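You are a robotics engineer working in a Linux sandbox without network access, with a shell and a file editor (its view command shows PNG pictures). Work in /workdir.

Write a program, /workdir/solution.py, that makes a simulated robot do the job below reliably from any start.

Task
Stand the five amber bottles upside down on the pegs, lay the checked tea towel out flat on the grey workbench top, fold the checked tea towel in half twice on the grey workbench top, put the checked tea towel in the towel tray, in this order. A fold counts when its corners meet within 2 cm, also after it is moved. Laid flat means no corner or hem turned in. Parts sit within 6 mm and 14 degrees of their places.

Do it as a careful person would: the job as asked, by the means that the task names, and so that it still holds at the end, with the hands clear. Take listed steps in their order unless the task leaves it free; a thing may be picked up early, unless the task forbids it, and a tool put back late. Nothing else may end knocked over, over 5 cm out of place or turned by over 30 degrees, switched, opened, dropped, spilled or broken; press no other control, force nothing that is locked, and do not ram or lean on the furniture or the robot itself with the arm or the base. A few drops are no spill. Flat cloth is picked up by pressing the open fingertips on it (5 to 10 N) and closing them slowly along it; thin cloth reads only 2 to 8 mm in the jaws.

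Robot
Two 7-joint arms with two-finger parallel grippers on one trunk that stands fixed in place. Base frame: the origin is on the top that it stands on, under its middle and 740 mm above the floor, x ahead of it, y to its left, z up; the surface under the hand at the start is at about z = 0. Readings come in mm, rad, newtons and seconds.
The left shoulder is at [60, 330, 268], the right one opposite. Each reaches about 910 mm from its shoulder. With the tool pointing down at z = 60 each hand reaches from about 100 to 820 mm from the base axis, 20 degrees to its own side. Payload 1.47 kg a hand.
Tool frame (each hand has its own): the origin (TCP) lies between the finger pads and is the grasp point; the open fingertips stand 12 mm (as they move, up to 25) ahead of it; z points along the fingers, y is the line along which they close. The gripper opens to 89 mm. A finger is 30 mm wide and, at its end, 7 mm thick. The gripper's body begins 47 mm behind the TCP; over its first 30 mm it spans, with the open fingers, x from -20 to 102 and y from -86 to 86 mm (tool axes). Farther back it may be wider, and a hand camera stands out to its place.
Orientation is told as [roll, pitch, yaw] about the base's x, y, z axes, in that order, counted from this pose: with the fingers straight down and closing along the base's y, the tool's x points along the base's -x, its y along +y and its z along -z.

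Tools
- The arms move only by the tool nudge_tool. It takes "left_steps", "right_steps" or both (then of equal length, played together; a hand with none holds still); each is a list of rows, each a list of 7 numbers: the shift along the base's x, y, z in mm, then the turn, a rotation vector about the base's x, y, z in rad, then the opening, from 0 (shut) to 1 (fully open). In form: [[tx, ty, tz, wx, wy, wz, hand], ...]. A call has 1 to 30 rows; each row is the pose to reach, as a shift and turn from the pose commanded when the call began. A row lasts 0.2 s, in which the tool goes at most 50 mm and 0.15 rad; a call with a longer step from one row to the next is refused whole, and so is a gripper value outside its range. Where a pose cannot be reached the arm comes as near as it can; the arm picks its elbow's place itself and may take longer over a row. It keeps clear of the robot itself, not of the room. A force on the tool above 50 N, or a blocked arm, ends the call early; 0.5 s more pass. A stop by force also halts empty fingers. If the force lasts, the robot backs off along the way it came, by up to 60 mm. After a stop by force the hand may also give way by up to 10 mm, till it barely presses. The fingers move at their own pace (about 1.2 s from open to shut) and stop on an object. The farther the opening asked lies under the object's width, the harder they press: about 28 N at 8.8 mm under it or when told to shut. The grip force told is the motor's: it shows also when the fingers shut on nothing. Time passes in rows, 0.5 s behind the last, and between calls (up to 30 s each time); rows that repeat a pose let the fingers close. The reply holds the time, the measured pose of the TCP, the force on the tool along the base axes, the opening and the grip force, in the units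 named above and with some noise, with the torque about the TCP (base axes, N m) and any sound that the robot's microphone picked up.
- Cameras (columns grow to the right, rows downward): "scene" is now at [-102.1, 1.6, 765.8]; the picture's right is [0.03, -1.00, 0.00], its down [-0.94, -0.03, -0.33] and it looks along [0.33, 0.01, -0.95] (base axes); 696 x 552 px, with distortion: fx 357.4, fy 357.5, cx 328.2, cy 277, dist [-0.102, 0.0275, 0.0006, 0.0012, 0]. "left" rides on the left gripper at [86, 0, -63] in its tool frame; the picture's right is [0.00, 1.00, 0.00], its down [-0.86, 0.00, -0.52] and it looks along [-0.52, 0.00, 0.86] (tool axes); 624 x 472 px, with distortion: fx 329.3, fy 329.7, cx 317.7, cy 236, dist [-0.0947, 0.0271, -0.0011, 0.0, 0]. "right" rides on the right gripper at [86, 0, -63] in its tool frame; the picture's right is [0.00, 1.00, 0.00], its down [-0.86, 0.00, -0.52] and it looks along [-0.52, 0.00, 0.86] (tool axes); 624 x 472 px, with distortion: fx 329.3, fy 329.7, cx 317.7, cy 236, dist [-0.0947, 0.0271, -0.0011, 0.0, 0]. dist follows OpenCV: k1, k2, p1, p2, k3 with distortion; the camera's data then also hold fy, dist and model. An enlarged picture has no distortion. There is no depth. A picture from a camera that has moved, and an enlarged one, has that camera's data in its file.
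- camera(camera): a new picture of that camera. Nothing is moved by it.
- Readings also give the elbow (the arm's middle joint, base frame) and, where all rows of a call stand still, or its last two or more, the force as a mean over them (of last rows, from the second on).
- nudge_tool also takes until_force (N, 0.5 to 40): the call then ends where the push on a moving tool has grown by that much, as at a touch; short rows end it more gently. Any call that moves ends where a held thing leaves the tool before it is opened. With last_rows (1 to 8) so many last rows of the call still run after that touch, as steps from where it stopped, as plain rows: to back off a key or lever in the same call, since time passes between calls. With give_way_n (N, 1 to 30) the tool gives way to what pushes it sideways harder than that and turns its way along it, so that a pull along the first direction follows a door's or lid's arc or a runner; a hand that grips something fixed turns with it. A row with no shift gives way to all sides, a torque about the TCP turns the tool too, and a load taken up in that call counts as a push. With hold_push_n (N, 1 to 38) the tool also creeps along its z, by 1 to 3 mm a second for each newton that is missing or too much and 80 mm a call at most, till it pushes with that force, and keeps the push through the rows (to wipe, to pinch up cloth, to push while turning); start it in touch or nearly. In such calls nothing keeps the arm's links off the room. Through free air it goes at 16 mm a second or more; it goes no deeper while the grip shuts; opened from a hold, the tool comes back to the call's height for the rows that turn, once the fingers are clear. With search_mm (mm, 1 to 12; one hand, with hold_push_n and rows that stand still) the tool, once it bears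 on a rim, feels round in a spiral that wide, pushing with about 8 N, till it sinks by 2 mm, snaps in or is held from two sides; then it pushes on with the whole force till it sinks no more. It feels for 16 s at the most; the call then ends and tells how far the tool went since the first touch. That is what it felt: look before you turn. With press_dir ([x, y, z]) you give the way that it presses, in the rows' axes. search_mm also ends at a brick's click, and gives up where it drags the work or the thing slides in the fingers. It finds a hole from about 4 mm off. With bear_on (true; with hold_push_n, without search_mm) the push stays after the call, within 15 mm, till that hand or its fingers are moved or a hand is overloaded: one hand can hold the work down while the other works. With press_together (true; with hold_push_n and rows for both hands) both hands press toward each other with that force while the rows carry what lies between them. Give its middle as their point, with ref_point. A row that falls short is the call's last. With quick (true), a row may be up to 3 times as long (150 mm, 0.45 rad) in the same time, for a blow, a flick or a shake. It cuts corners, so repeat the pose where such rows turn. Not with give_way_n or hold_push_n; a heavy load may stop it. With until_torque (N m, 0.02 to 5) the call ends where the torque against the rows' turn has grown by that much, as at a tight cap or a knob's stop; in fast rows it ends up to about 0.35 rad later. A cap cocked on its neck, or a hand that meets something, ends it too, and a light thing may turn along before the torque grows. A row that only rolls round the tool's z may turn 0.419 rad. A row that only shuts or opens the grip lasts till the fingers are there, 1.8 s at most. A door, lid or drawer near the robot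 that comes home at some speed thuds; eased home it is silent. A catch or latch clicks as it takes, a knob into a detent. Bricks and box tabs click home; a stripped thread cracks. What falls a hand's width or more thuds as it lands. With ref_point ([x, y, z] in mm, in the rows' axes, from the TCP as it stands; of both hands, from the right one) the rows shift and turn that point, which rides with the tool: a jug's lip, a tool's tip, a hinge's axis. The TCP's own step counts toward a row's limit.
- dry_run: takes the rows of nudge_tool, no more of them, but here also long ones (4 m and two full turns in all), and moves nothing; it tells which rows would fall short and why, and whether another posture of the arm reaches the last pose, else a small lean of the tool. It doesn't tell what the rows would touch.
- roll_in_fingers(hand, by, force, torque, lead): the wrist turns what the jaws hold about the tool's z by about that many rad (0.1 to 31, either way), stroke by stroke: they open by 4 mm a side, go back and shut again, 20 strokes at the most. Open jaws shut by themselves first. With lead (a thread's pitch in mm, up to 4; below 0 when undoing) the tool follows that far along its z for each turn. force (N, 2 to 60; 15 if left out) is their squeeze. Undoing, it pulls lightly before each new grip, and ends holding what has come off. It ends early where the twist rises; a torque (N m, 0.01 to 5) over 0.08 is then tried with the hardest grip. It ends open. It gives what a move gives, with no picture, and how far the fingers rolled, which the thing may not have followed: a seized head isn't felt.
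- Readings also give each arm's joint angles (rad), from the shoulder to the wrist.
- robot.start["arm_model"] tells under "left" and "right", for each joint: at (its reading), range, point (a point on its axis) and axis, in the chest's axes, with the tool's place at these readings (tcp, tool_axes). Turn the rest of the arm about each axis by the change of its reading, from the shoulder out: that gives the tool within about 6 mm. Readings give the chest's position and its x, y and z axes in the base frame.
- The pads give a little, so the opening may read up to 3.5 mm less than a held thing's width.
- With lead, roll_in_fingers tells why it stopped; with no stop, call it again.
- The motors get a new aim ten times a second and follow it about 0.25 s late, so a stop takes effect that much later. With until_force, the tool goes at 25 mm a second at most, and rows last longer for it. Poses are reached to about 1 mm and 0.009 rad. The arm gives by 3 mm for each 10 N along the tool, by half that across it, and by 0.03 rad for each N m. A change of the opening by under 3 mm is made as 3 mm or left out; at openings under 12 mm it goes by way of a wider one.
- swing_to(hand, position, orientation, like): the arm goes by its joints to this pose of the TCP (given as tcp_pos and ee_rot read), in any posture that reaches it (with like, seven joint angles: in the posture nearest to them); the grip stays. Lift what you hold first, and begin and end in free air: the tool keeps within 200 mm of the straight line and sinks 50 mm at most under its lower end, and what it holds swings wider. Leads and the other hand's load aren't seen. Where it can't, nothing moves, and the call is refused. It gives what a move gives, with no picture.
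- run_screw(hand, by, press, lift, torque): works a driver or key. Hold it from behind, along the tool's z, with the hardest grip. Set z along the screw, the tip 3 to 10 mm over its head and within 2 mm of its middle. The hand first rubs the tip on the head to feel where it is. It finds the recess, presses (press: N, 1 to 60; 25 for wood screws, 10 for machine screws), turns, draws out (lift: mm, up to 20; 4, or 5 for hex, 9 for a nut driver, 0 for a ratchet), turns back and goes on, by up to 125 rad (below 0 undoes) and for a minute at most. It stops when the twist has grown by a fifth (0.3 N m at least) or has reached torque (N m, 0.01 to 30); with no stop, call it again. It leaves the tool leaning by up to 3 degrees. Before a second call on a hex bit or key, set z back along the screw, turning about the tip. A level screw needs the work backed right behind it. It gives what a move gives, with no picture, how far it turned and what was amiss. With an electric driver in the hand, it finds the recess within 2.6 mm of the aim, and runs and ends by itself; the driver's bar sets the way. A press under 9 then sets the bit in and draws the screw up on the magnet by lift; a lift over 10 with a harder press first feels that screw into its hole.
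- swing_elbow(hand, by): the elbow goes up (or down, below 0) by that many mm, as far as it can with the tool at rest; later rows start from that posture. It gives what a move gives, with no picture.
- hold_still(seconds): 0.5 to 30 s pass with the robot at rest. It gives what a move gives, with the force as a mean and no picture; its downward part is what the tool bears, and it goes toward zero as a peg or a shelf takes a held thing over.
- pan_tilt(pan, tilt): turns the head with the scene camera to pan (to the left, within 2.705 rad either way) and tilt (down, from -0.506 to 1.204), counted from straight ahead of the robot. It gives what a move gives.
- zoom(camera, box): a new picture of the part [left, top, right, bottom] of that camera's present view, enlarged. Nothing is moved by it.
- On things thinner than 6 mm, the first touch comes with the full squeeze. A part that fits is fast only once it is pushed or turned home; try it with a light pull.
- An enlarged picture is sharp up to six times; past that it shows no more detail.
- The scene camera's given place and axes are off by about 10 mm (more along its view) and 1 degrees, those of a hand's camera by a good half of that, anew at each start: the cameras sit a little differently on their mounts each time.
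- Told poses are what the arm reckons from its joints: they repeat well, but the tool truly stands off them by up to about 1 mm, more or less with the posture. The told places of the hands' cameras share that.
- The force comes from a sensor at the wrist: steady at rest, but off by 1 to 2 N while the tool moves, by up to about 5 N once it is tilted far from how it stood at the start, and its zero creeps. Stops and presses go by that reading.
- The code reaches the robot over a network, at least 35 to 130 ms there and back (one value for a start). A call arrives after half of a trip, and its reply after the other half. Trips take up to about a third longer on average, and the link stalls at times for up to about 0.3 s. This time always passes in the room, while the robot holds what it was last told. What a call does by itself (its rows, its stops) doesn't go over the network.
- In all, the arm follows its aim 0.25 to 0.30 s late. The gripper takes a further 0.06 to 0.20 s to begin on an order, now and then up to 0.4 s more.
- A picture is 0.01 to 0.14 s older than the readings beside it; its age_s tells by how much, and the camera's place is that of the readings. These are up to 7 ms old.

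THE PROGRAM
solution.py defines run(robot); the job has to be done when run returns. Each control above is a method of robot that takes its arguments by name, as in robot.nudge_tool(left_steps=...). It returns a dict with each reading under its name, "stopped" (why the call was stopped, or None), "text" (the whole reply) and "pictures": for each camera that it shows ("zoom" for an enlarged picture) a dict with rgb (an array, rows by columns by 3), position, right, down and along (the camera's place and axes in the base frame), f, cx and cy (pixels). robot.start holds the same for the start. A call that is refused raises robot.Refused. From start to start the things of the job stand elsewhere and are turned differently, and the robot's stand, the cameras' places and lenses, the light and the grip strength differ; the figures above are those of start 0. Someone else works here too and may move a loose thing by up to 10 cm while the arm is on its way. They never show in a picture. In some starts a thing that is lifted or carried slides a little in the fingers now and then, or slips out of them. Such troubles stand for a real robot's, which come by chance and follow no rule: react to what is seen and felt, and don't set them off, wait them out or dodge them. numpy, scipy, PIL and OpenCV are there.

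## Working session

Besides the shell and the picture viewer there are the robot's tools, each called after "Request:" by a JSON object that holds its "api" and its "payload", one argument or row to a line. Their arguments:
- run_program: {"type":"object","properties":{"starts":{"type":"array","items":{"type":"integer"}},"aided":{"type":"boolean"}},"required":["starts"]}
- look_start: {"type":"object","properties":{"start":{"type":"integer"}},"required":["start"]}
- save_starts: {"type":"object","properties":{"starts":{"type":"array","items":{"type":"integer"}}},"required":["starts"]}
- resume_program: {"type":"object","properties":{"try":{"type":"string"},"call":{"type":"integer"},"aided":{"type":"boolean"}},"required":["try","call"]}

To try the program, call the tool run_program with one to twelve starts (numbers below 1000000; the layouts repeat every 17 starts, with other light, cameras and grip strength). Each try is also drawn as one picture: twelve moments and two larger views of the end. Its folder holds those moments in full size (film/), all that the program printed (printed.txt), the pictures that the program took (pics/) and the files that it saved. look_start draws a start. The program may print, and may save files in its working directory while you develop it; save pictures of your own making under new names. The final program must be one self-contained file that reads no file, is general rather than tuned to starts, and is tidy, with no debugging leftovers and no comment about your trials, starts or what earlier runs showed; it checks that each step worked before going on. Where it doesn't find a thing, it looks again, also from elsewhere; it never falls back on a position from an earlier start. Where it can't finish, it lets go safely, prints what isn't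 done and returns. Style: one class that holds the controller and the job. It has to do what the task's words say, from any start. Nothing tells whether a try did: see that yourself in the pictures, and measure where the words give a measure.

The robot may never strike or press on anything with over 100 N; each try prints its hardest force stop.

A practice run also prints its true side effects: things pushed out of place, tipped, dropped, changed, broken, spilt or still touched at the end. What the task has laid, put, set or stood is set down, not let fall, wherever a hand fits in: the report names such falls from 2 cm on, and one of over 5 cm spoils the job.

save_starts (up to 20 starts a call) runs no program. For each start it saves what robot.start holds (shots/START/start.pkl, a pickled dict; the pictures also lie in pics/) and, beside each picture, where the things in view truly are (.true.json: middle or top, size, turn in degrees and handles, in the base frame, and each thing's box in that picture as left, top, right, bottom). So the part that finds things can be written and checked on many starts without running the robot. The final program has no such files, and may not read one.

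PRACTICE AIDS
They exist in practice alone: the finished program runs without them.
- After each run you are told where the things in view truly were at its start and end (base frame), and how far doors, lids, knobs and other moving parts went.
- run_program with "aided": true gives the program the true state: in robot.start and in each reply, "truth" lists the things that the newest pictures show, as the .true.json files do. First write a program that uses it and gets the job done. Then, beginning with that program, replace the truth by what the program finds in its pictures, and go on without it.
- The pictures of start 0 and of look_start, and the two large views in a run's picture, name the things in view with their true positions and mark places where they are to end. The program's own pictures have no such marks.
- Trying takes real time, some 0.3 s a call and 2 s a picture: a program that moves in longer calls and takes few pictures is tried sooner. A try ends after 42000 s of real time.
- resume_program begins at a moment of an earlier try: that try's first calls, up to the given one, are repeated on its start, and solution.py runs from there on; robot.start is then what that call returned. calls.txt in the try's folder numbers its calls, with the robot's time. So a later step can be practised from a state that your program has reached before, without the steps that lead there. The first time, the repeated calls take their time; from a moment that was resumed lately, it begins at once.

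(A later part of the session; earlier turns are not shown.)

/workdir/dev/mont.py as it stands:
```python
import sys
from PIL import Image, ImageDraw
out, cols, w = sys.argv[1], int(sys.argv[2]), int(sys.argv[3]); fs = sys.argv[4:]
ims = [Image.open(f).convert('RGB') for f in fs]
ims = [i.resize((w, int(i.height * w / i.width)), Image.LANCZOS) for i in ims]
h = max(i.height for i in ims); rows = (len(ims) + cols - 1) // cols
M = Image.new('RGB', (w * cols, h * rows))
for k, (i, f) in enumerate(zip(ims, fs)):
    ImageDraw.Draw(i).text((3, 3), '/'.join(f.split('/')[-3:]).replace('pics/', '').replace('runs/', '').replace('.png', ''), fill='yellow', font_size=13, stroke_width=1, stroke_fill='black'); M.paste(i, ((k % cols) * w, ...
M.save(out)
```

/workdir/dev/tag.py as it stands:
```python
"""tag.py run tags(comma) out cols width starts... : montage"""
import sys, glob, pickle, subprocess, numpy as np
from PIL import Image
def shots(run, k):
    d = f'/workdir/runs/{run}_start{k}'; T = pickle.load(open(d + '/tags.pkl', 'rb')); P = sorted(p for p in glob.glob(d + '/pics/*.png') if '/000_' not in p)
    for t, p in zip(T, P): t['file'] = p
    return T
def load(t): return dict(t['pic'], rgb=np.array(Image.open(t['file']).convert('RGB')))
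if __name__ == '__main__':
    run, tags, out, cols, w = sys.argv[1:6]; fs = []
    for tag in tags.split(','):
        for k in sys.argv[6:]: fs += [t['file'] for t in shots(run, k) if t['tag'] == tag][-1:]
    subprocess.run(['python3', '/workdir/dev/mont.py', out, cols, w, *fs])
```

```bash
cd /workdir; S="13 9 5 3 2 7 12 0 1 8 11 14"; for k in $S; do echo == $k $(grep -E '^span|^w1|^w3|^side|^fold2|^carry|^held' runs/013_start$k/log.txt | tr '\n' ' '); grep -E '^#.* (flat|fold1|p2|half|over|fold2|hang3) ' runs/013_start$k/log.txt | cut -d' ' -f3- | tr -d " '" | cut -c1-110; done; python3 dev/tag.py 013 fold1 /tmp/A.png 6 280 $S;  python3 dev/tag.py 013 fold2,tray /tmp/B.png 5 330 13 9 5 2 7 12 1 8 14
```

```text
== 13 w3 54 2 span 510 side 276 span 273 w1 44 fold2 A carry spine held 9.1 12.3
flat([[107,-77,1],[544,-56,2],[534,255,1],[102,221,1]],0.99,16.0,)w59.760.0
fold1([[526,-35,1],[520,-22,1],[206,-28,3],[223,-25,3]],0.51,15.0,)w55.755.7
p2([[494,-32,1],[492,-24,1],[238,-29,3],[255,-25,4]],0.41,33.0,)w10.44.4
fold2([[397,-45,2],[354,-23,1],[350,-40,3],[372,-36,4]],0.29,21.0,)w65.565.5
hang3([[297,333,96],[296,352,68],[287,348,67],[279,351,91]],0.09,213.0,)w5.511.6
== 9 w3 72 2 span 503 side 232 side 265 span 256 w1 36 fold2 C
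flat([[114,-81,1],[541,-39,1],[516,273,6],[105,195,1]],0.98,18.0,)w59.559.5
fold1([[396,1,1],[375,33,1],[224,-38,24],[228,-32,36]],0.21,46.0,)w56.055.6
p2([[390,6,1],[373,33,1],[231,-39,24],[234,-32,36]],0.2,46.0,)w34.333.9
half([[397,1,1],[375,32,1],[229,-41,25],[233,-34,36]],0.2,46.0,)w0.00.0
over([[397,1,1],[375,32,1],[229,-41,25],[233,-34,36]],0.2,46.0,)w0.00.0
fold2([[397,1,1],[375,32,1],[229,-41,25],[233,-34,36]],0.2,46.0,)w66.565.5
== 5 w3 64 -14 span 488 side 271 span 248 w1 50 fold2 B carry side held 12.8 8.5
flat([[105,-84,3],[530,-62,2],[520,231,1],[90,212,1]],0.95,18.0,)w60.559.5
fold1([[525,-43,2],[521,-46,1],[206,-47,2],[218,-42,3]],0.5,14.0,)w55.556.5
p2([[493,-41,2],[489,-44,1],[249,-50,2],[257,-43,3]],0.39,36.0,)w91.591.2
fold2([[433,-59,2],[425,-60,1],[374,-57,4],[387,-50,6]],0.24,26.0,)w66.065.5
hang3([[420,406,22],[412,412,24],[423,258,171],[433,261,210]],0.1,210.0,)w12.03.2
== 3 w3 56 -24 span 487 side 259 side 260 side 260 span 239
flat([[101,-80,1],[523,-56,3],[507,197,9],[112,187,1]],0.88,28.0,)w59.660.1
== 2 w3 54 2 span 481 side 258 side 258 side 257 span 254 w1 36 fold2 E
flat([[105,-74,1],[524,-84,3],[536,224,4],[99,220,1]],0.97,23.0,)w60.559.6
fold1([[527,-30,1],[519,-20,1],[210,-26,1],[223,-21,9]],0.52,18.0,)w56.555.6
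p2([[513,-27,1],[499,-20,1],[215,-22,1],[231,-18,5]],0.44,22.0,)w4.43.6
fold2([[421,-72,13],[462,73,1],[276,25,1],[364,-35,1]],0.32,35.0,)w65.966.4
== 7 w3 72 2 span 483 side 261 side 262 span 250 w1 50 fold2 C
flat([[106,-77,1],[529,-68,2],[527,239,1],[105,204,1]],0.96,21.0,)w60.060.4
fold1([[525,-41,1],[516,-32,1],[201,-33,4],[226,-28,11]],0.5,17.0,)w55.656.4
p2([[507,-17,1],[506,-17,1],[214,-29,4],[239,-24,11]],0.48,21.0,)w9.24.8
half([[331,-19,126],[398,167,24],[430,13,3],[453,-30,1]],0.27,159.0,)w5.22.0
over([[388,-81,1],[378,138,19],[438,12,1],[466,-32,3]],0.25,48.0,)w5.22.4
fold2([[391,-91,1],[379,134,19],[442,12,2],[470,-31,2]],0.28,42.0,)w65.665.6
== 12 w3 64 -14 span 508 side 270 span 247 w1 44 fold2 A carry side held 6.4 4.0
flat([[105,-83,2],[536,-43,5],[508,265,8],[96,214,1]],0.97,21.0,)w60.560.0
fold1([[524,-48,1],[519,-43,1],[206,-43,1],[219,-43,7]],0.51,17.0,)w56.356.0
p2([[488,-49,2],[486,-47,1],[244,-49,1],[262,-49,6]],0.4,38.0,)w4.84.8
fold2([[388,-61,2],[375,-53,1],[370,-62,1],[390,-65,7]],0.27,25.0,)w66.465.6
hang3([[415,418,5],[374,453,27],[454,291,165],[454,280,190]],0.15,206.0,)w5.13.5
== 0 w3 56 -24 span 497 side 228 side 226 side 225 span 214
flat([[505,-112,11],[113,-127,3],[121,142,35],[297,-95,1]],0.44,36.0,)w59.559.5
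== 1 w3 54 2 span 484 side 260 side 250 side 248 span 264 w1 50 fold2 C
flat([[70,-210,1],[516,-233,10],[549,65,3],[106,86,1]],0.98,11.0,)w60.360.3
fold1([[202,38,1],[208,31,1],[521,38,1],[509,36,6]],0.51,17.0,)w55.755.7
p2([[220,36,1],[225,28,1],[510,25,1],[496,17,3]],0.47,25.0,)w4.14.3
half([[417,72,14],[423,-19,1],[387,-185,27],[324,33,141]],0.25,164.0,)w3.54.1
over([[426,79,12],[430,-18,1],[346,-147,25],[377,114,28]],0.25,40.0,)w3.54.1
fold2([[425,80,12],[431,-17,1],[368,-153,18],[369,125,18]],0.27,42.0,)w66.465.5
== 8 w3 72 2 span 476 side 269 span 254 w1 44 fold2 A carry spine held 12.0 12.5
flat([[90,-182,1],[516,-204,1],[534,107,6],[113,93,1]],0.97,15.0,)w60.060.5
fold1([[210,55,1],[214,50,1],[528,52,2],[507,54,4]],0.51,15.0,)w56.556.0
p2([[244,56,1],[247,52,1],[505,51,1],[477,49,6]],0.41,36.0,)w4.54.0
fold2([[372,70,3],[372,67,4],[343,53,1],[397,67,10]],0.27,22.0,)w66.066.0
hang3([[195,406,88],[200,404,85],[212,388,52],[202,400,82]],0.08,206.0,)w11.212.0
== 11 w3 64 -14 span 533 side 274 span 265 w1 36
flat([[519,-246,20],[123,-176,1],[111,104,5],[560,52,0]],0.93,24.0,)w60.460.0
fold1([[475,-89,3],[337,69,1],[546,30,-78],[530,16,1]],0.28,62.0,)w56.056.0
== 14 w3 56 -24 span 501 side 266 span 238 w1 50 fold2 E
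flat([[85,-178,1],[508,-203,3],[532,107,1],[112,103,1]],0.97,20.0,)w60.359.7
fold1([[210,66,1],[215,63,1],[528,64,4],[509,60,3]],0.52,16.0,)w56.156.1
p2([[219,57,2],[223,55,1],[516,63,2],[499,57,3]],0.45,17.0,)w6.33.6
fold2([[353,86,1],[294,23,1],[407,34,1],[415,99,11]],0.31,29.0,)w66.066.0
```

View /tmp/A.png

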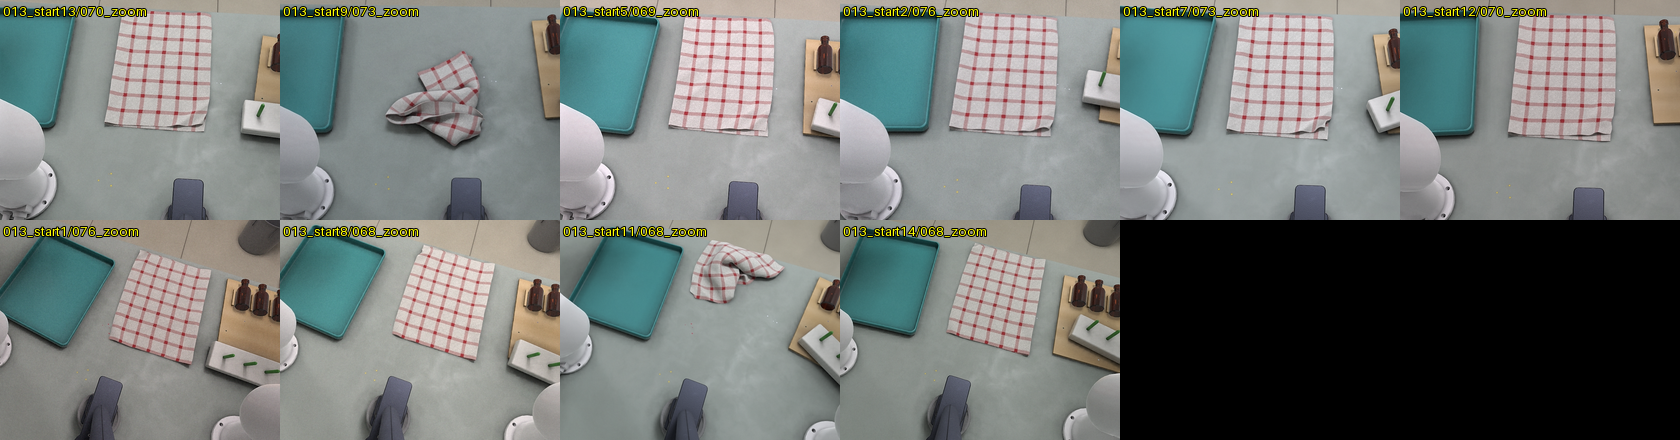

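View /tmp/B.png

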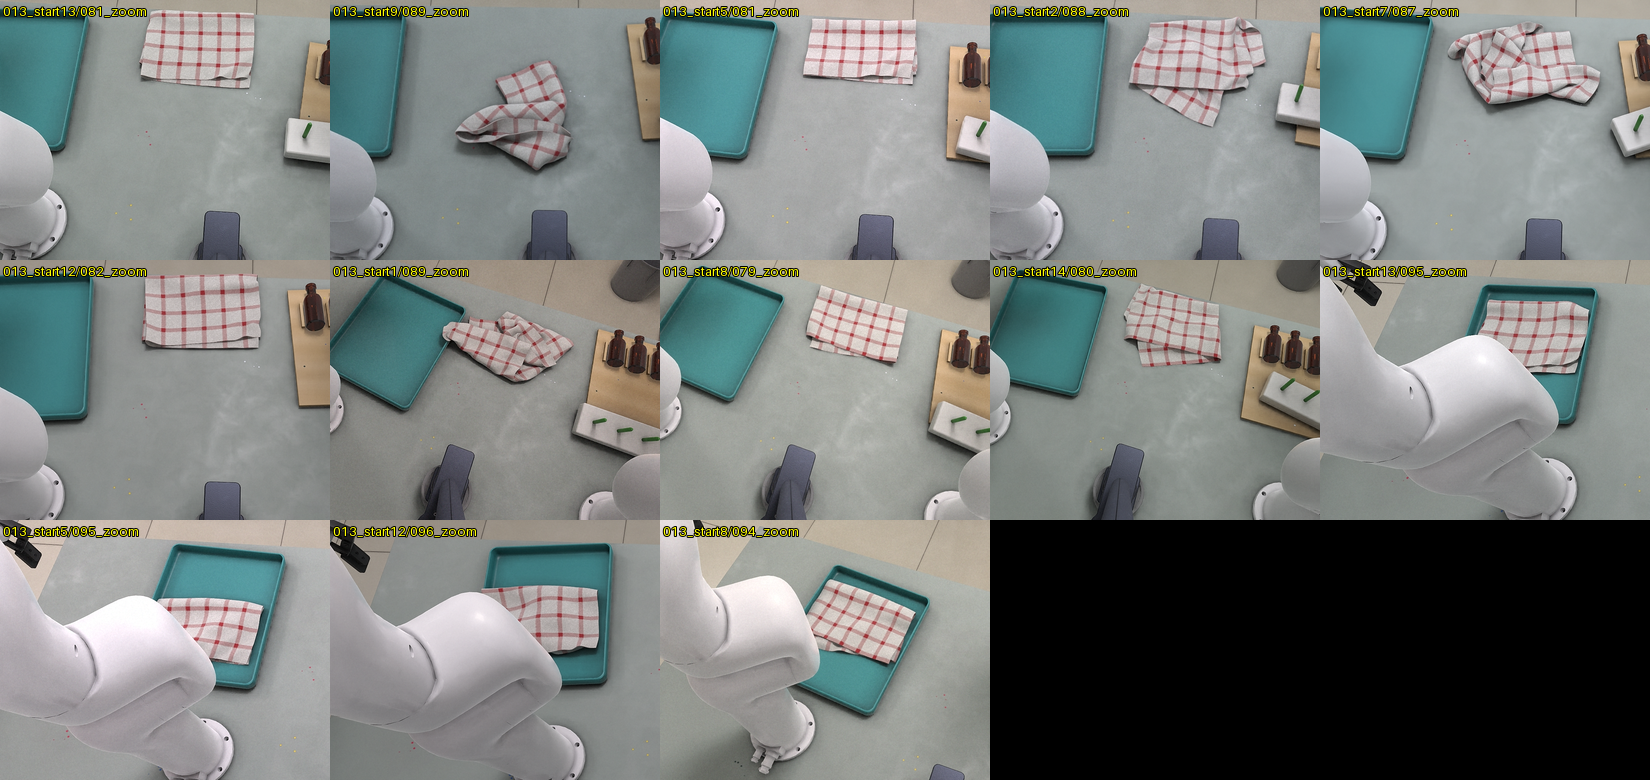

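```bash
cd /workdir; ls; ls dev
```

```text
dev
pics
runs
shots
solution.py
start0
base.py
cl.py
e1.py
e10.py
e2.py
e3.py
e4.py
e5.py
e6.py
e7.py
e8.py
e9.py
fit.py
kin.py
lay.py
mock.py
mont.py
tag.py
```

```bash
cd /workdir; cat dev/base.py; cat dev/cl.py
```

```text
import time, pickle
import numpy as np, cv2
from scipy.spatial.transform import Rotation as Rot
DOWN = np.diag([-1.0, 1.0, -1.0])
BASE = {'left': np.array([60., 330.]), 'right': np.array([60., -330.])}
def ori(yaw=0.0, pitch=0.0, roll=0.0):
    return Rot.from_euler('xyz', [roll, pitch, yaw]).as_matrix() @ DOWN
def azim(h, p):
    d = np.asarray(p[:2]) - BASE[h]; return np.arctan2(d[1], d[0])
def split(R):
    """R = tilt * ori(yaw)"""
    z = R[:, 2]; ax = np.cross([0, 0, -1.], z); n = np.linalg.norm(ax)
    tilt = ax / n * np.arctan2(n, -z[2]) if n > 1e-9 else np.zeros(3)
    M = Rot.from_rotvec(-tilt).as_matrix() @ R @ DOWN
    return tilt, np.arctan2(M[1, 0], M[0, 0])
def join(tilt, yaw): return Rot.from_rotvec(tilt).as_matrix() @ ori(yaw)
def lean(yaw, direction, angle):
    """fingers lean so that they point toward `direction` (xy) by angle"""
    d = np.array([direction[0], direction[1], 0.]); d /= np.linalg.norm(d)
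    return join(np.cross([0, 0, -1.], d) * angle, yaw)
def lead(w): return np.interp(w, [0, 20, 40, 55, 70, 80, 89], [25, 25.3, 24.5, 22.5, 19.3, 16, 12])
class B:
    def __init__(s, robot):
        s.r = robot; s.last = robot.start; s.n = 0; s.truth = robot.start.get('truth', [])
        s.g = {h: (lambda w: 0.0 if w < 14 else min(1.0, w / 88.8))(s.last[h + '_gripper_width']) for h in ('left', 'right')}
        s.log = []; s.yc = 60; s.tags = []
    def pose(s, h):
        return np.array(s.last[h + '_tcp_pos'], float), Rot.from_euler('xyz', s.last[h + '_ee_rot']).as_matrix() @ DOWN
    def note(s, rep):
        if 'left_tcp_pos' in rep: s.last = rep
        if rep.get('pictures') and 'truth' in rep: s.truth = rep['truth']
        return rep
    def rows(s, kw={}, **rows):
        t = time.time()
        rep = s.note(s.r.nudge_tool(**{h + '_steps': [[float(v) for v in r] for r in y] for h, y in rows.items()}, **kw))
        for h, y in rows.items(): s.g[h] = y[-1][6]
        s.n += 1
        s.log.append('#%d %d rows t=%.1f real %.0f %s %s' % (s.n, len(y), rep['time'], time.time() - t, (rep['stopped'] or '')[:160], {h[0]: (rep[h + '_tcp_pos'], rep[h + '_ee_rot'], rep[h + '_ft_force'], rep[h + '_gripper_width'], rep[h + '_elbow'], rep[h + '_joint angles']) for h in rows}))
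        return rep
    def path(s, step=45, turn=0.14, tail=0, kw={}, **ways):
        """ways: hand=[(p,R,g), ...] equal counts"""
        cur = {}; seq = {h: [] for h in ways}
        for h in ways:
            p, R = s.pose(h); t, y = split(R); j7 = s.last[h + '_joint angles'][6]
            ref = np.pi + (j7 if h == 'left' else -j7 - 0.2)
            rel = ref + (y - azim(h, p) - ref + np.pi) % (2 * np.pi) - np.pi
            cur[h] = (p, t, rel + azim(h, p), s.g[h])
        for k in range(len(next(iter(ways.values())))):
            n = 1; nxt = {}
            for h in ways:
                p, R, g = ways[h][k]; p0, t0, y0, g0 = cur[h]
                p = p0 if p is None else np.array(p, float)
                if R is None: t, y = t0, y0
                else:
                    t, y = split(R); y = (y - azim(h, p)) % (2 * np.pi) + azim(h, p)
                nxt[h] = (p, t, y, g0 if g is None else g)
                n = max(n, int(np.ceil(np.linalg.norm(p - p0) / step)), int(np.ceil(np.hypot(np.linalg.norm(t - t0), y - y0) / turn)))
            for h in ways:
                for i in range(1, n + 1):
                    p, t, y = [a + (b - a) * i / n for a, b in zip(cur[h][:3], nxt[h][:3])]
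                    seq[h].append((p, join(t, y), nxt[h][3]))
            cur = nxt
        for h in ways: seq[h] += [seq[h][-1]] * tail
        N = len(seq[h]); org = {h: s.pose(h) for h in ways}
        for k in range(0, N, 30):
            rep = s.rows(kw, **{h: [[*(p - org[h][0]), *Rot.from_matrix(R @ org[h][1].T).as_rotvec(), g] for p, R, g in seq[h][k:k + 30]] for h in ways})
            if rep['stopped']: break
            org = {h: seq[h][min(k + 29, N - 1)][:2] for h in ways}
        return rep
    def move(s, step=45, turn=0.14, tail=0, kw={}, **goals):
        return s.path(step, turn, tail, kw, **{h: [g] for h, g in goals.items()})
    def keep(s, p, tag, c):
        s.tags.append(dict(tag=tag, cam=c, truth=s.truth, pic={k: v for k, v in p.items() if k != 'rgb'}, rep={k: v for k, v in s.last.items() if k not in ('pictures', 'text', 'truth')})); return p
    def cam(s, c, tag=''):
        s.n += 1; return s.keep(s.note(s.r.camera(camera=c))['pictures'][c], tag, c)
    def zoom(s, c, box, tag=''):
        s.n += 1; return s.keep(s.note(s.r.zoom(camera=c, box=box))['pictures']['zoom'], tag, c)
    def wait(s, t): s.n += 1; s.note(s.r.hold_still(seconds=t))
    def thing(s, name, key='centre'):
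        for t in s.truth:
            if name in t['name'] and key in t: return t
    def corners(s):
        return np.array(s.thing('checked')['own_corners'])
    def say(s, *a):
        t = ' '.join(str(x) for x in a); s.log.append(t)
    def tw(s, tag=''):
        t = s.thing('checked')
        s.say('#%d t=%.0f' % (s.n, s.last['time']), tag, None if t is None else (np.array(t['own_corners']).astype(int).tolist(), t.get('lies_open'), t.get('top_z'), {k: v for k, v in t.items() if k not in ('own_corners', 'lies_open', 'top_z', 'corners', 'name', 'centre', 'box')} or ''), 'w', s.last['left_gripper_width'], s.last['right_gripper_width'])
    def pinch(s, f=7, n=4, **hands):
        """hands: h=(xy, yaw, w)"""
        s.path(tail=1, **{h: [([*xy, 110], ori(yaw), w / 88.8), ([*xy, lead(w) + 8], None, None)] for h, (xy, yaw, w) in hands.items()})
        s.rows(kw=dict(hold_push_n=f), **{h: [[0, 0, 0, 0, 0, 0, w / 88.8]] * 4 + [[0, 0, 0, 0, 0, 0, w / 88.8 * (1 - (i + 1) / n)] for i in range(n)] for h, (xy, yaw, w) in hands.items()})
    def shot(s, tag='', wide=False):
        if wide: s.cam('scene', tag)
        else:
            c = s.r.start['pictures']['scene']; uv = []
            for p in ([40, s.yc - 190, 0], [40, s.yc + 250, 0], [560, s.yc - 190, 0], [560, s.yc + 250, 0]):
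                d = np.array(p) - c['position']; uv.append([c['cx'] + c['f'] * d @ c['right'] / (d @ c['along']), c['cy'] + c['f'] * d @ c['down'] / (d @ c['along'])])
            uv = np.array(uv); s.zoom('scene', [int(v) for v in (*uv.min(0), *uv.max(0))], tag)
        s.tw(tag)
    def start_no(s):
        racks = [(277,-320),(242,-357),(308,-229),(264,-240),(242,-185),(228,-278),(248,-208),(299,-253),(240,-384),(281,-339),(226,-207),(240,-349),(369,-359),(227,-244),(292,-387),(237,-182),(256,-252)]
        return int(np.argmin(np.linalg.norm(np.array(racks) - s.thing('rack')['centre'][:2], axis=1)))
def run(robot):
    b = B(robot)
    try: job(b)
    finally: open('log.txt', 'w').write('\n'.join(b.log) + '\n'); pickle.dump(b.tags, open('tags.pkl', 'wb'))
def unit(v): v = np.array(v, float); return v / np.linalg.norm(v)
def ang(v): return np.arctan2(v[1], v[0])
def vec(a): return np.array([np.cos(a), np.sin(a)])
def pick_yaw(h, p, closing, prefer=np.pi):
    """yaw with closing axis along `closing`, nearest to relative yaw `prefer`"""
    c = [ang(closing) + k * np.pi / 2 for k in (1, -1)]
    return min(c, key=lambda y: abs((y - azim(h, p)) % (2 * np.pi) - prefer))
def stretch(b, most, relax=5):
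    d = unit(b.pose('left')[0] - b.pose('right')[0]); s0 = np.linalg.norm(b.pose('left')[0] - b.pose('right')[0])
    n = int(np.ceil((most - s0) / 2 / 6))
    b.rows(kw=dict(until_force=3), left=[[*(d * 6 * (i + 1)), 0, 0, 0, 0] for i in range(n)], right=[[*(-d * 6 * (i + 1)), 0, 0, 0, 0] for i in range(n)])
    s = np.linalg.norm(b.pose('left')[0] - b.pose('right')[0]); b.say('span', round(s), b.last['left_ft_force'], b.last['right_ft_force'])
    return s - relax
def yaw_of(b, h): return split(b.pose(h)[1])[1]
def unit(v): v = np.array(v, float); return v / np.linalg.norm(v)
def ang(v): return np.arctan2(v[1], v[0])
def vec(a): return np.array([np.cos(a), np.sin(a)])
SG = {'left': 1, 'right': -1}; HH = ('left', 'right'); PI = np.pi
YC = [15, -65, 74, 60, 92, 55, 60, 63, -47, 55, 28, -31, 55, 70, -37, 125, 52]
def other(h): return 'left' if h == 'right' else 'right'
def at(h, p, yaw, g=0, extra=0):
    d = np.array(p[:2], float) - BASE[h]; r = np.linalg.norm(d); az = ang(d)
    yaw = az + SG[h] * np.clip((SG[h] * (yaw - az) + .4) % (2 * PI) - .4, .55, 2 * PI - .55)
    near = np.interp(r + np.interp(p[2], [80, 180], [40, 0]), [110, 150, 200, 250, 300], [.85, .72, .5, .25, 0]) + extra
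    far = max(0, r - np.interp(p[2], [30, 200, 300, 400, 480, 560], [680, 650, 610, 530, 460, 350])) / 260
    v = np.array([-near, 0]) + far * d / r; n = np.linalg.norm(v)
    return np.array(p, float), (lean(yaw, v, n) if n > 1e-6 else ori(yaw)), g
def stretch(b, most, relax=5):
    d = unit(b.pose('left')[0] - b.pose('right')[0]); s0 = np.linalg.norm(b.pose('left')[0] - b.pose('right')[0])
    n = max(1, min(30, int(np.ceil((most - s0) / 2 / 6))))
    b.rows(kw=dict(until_force=3), left=[[*(d * 6 * (i + 1)), 0, 0, 0, 0] for i in range(n)], right=[[*(-d * 6 * (i + 1)), 0, 0, 0, 0] for i in range(n)])
    s = np.linalg.norm(b.pose('left')[0] - b.pose('right')[0]); b.say('span', round(s))
    return s - relax
def pinch(b, f=7, high=130, n=3, **hands):
    """h=(xy, yaw, w, shift)"""
    b.path(tail=1, **{h: [at(h, [*xy, high], y, w / 88.8), ([*xy, lead(w) + 4], ori(y), None)] for h, (xy, y, w, sh) in hands.items()})
    b.rows(kw=dict(hold_push_n=f), **{h: [[0, 0, 0, 0, 0, 0, w / 88.8]] * 4 + [[*(np.array(sh) * min(1, (i + 1) / n)), 0, 0, 0, 0, w / 88.8 * max(0, 1 - (i + 1) / n)] for i in range(n + 1)] for h, (xy, R, w, sh) in hands.items()})
def tip_pinch(b, h, c, th, w=54, out=2):
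    p = c[:2] + vec(th) * (w / 2 - out); y = th + SG[h] * PI / 2
    b.move(**{h: at(h, [*p, 220], y, w / 88.8)})
    pinch(b, **{h: (p, y, w, [0, 0])})
def up(b, h, dz, g=None): return (b.pose(h)[0] + [0, 0, dz], None, g)
def yaw_of(b, h): return split(b.pose(h)[1])[1]
def both(b, pts, ym, s, yaw, step=30, tail=0, g=0):
    """pts: (x, z[, extra lean]); yaw of the left hand, mirrored for the right"""
    return b.path(step=step, tail=tail, **{h: [at(h, [q[0], ym + SG[h] * s / 2, q[1]], SG[h] * yaw, g, *q[2:]) for q in pts] for h in HH})
def swing(b, h, p, yaw):
    p, R, g = at(h, p, yaw); az = azim(h, p); rel = (yaw - az) % (2 * PI)
    b.n += 1; r = b.note(b.r.swing_to(hand=h, position=p.tolist(), orientation=Rot.from_matrix(R @ DOWN).as_euler('xyz').tolist(), like=[float(v) for v in (-SG[h] * az, -.3, 0, 2.2, 0, 1.3, SG[h] * (rel - PI))]))
    b.log.append('#%d swing t=%.1f %s %s %s' % (b.n, r['time'], r[h + '_tcp_pos'], r[h + '_joint angles'], r[h + '_elbow']))
def to_short_side(b, yc, w3=54, out3=2):
    c = b.corners(); dy = c[0][1] + 32
    swing(b, 'left', [440, 330, 300], .8); swing(b, 'right', [330, -100 + dy, 280], -.47)
    pinch(b, right=([296, -5 + dy], -.47, 70, [0, 0]))
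    b.path(right=[([296, 20 + dy, 200], None, 0)])
    for k in range(3):
        b.path(right=[at('right', [270, yc + 70, 560], -.9)], tail=5)
        b.path(step=35, right=[at('right', [320, yc + 30, 505], -.9), at('right', [560, yc - 130, 290], -.9)])
        b.shot('tip'); c = b.corners()
        if np.linalg.norm(b.pose('right')[0][:2] - c[2][:2]) < 290 and k < 2: continue
        tip_pinch(b, 'left', c[2], ang(b.pose('right')[0][:2] - c[2][:2]))
        if b.last['left_gripper_width'] > 1: break
        b.path(left=[up(b, 'left', 150, 1), at('left', [440, 400, 300], .8, 1)])
    b.path(step=40, left=[up(b, 'left', 100), at('left', [420, yc + 200, 400], .4)], right=[up(b, 'right', 50), at('right', [420, yc - 200, 400], -.4)])
    s = stretch(b, 560, 12)
    b.shot('diag', True); c = b.corners()
    j = 1 if c[1][0] < c[3][0] else 3
    mid = (b.pose('left')[0][1] + b.pose('right')[0][1]) / 2; m = yc + 10 - (c[j][1] - mid)
    drop = 400 - min(c[1][2], c[3][2])
    keep = 'right' if j == 3 else 'left'; free = other(keep)
    for k in range(3):
        both(b, [(230, drop + 15), (360, drop - 25), (490, 95)], m, s, .4, 35)
        b.shot('laid'); c = b.corners(); L = np.linalg.norm(c[j] - c[0 if j == 3 else 2]); b.say('side', round(L))
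        if L > 262 or k == 2: break
        both(b, [(420, drop + 60)], m, s, .4, 45)
    b.path(**{free: [up(b, free, 0, .6)] * 4 + [up(b, free, 190, .6)]})
    b.shot('freed'); c = b.corners()
    tip_pinch(b, free, c[j], ang(b.pose(keep)[0][:2] - c[j][:2]) + SG[free] * PI / 4, w3, out3)
    b.path(step=35, **{h: [up(b, h, 140), at(h, [540, yc + SG[h] * 108, 440], SG[h] * .45)] for h in HH})
    s = stretch(b, 300, 8)
    b.shot('short', True)
    return s
def park(b, yc):
    b.path(**{h: [at(h, [420, yc + SG[h] * 170, 250], yaw_of(b, h), None), at(h, [470, yc + SG[h] * 270, 320], yaw_of(b, h), None)] for h in HH})
def opening(b, hs, w, dz=70):
    b.rows(**{h: [[0, 0, 0, 0, 0, 0, w / 88.8]] + [[0, 0, z, 0, 0, 0, w / 88.8] for z in (10, 35, dz)] for h in hs})
```

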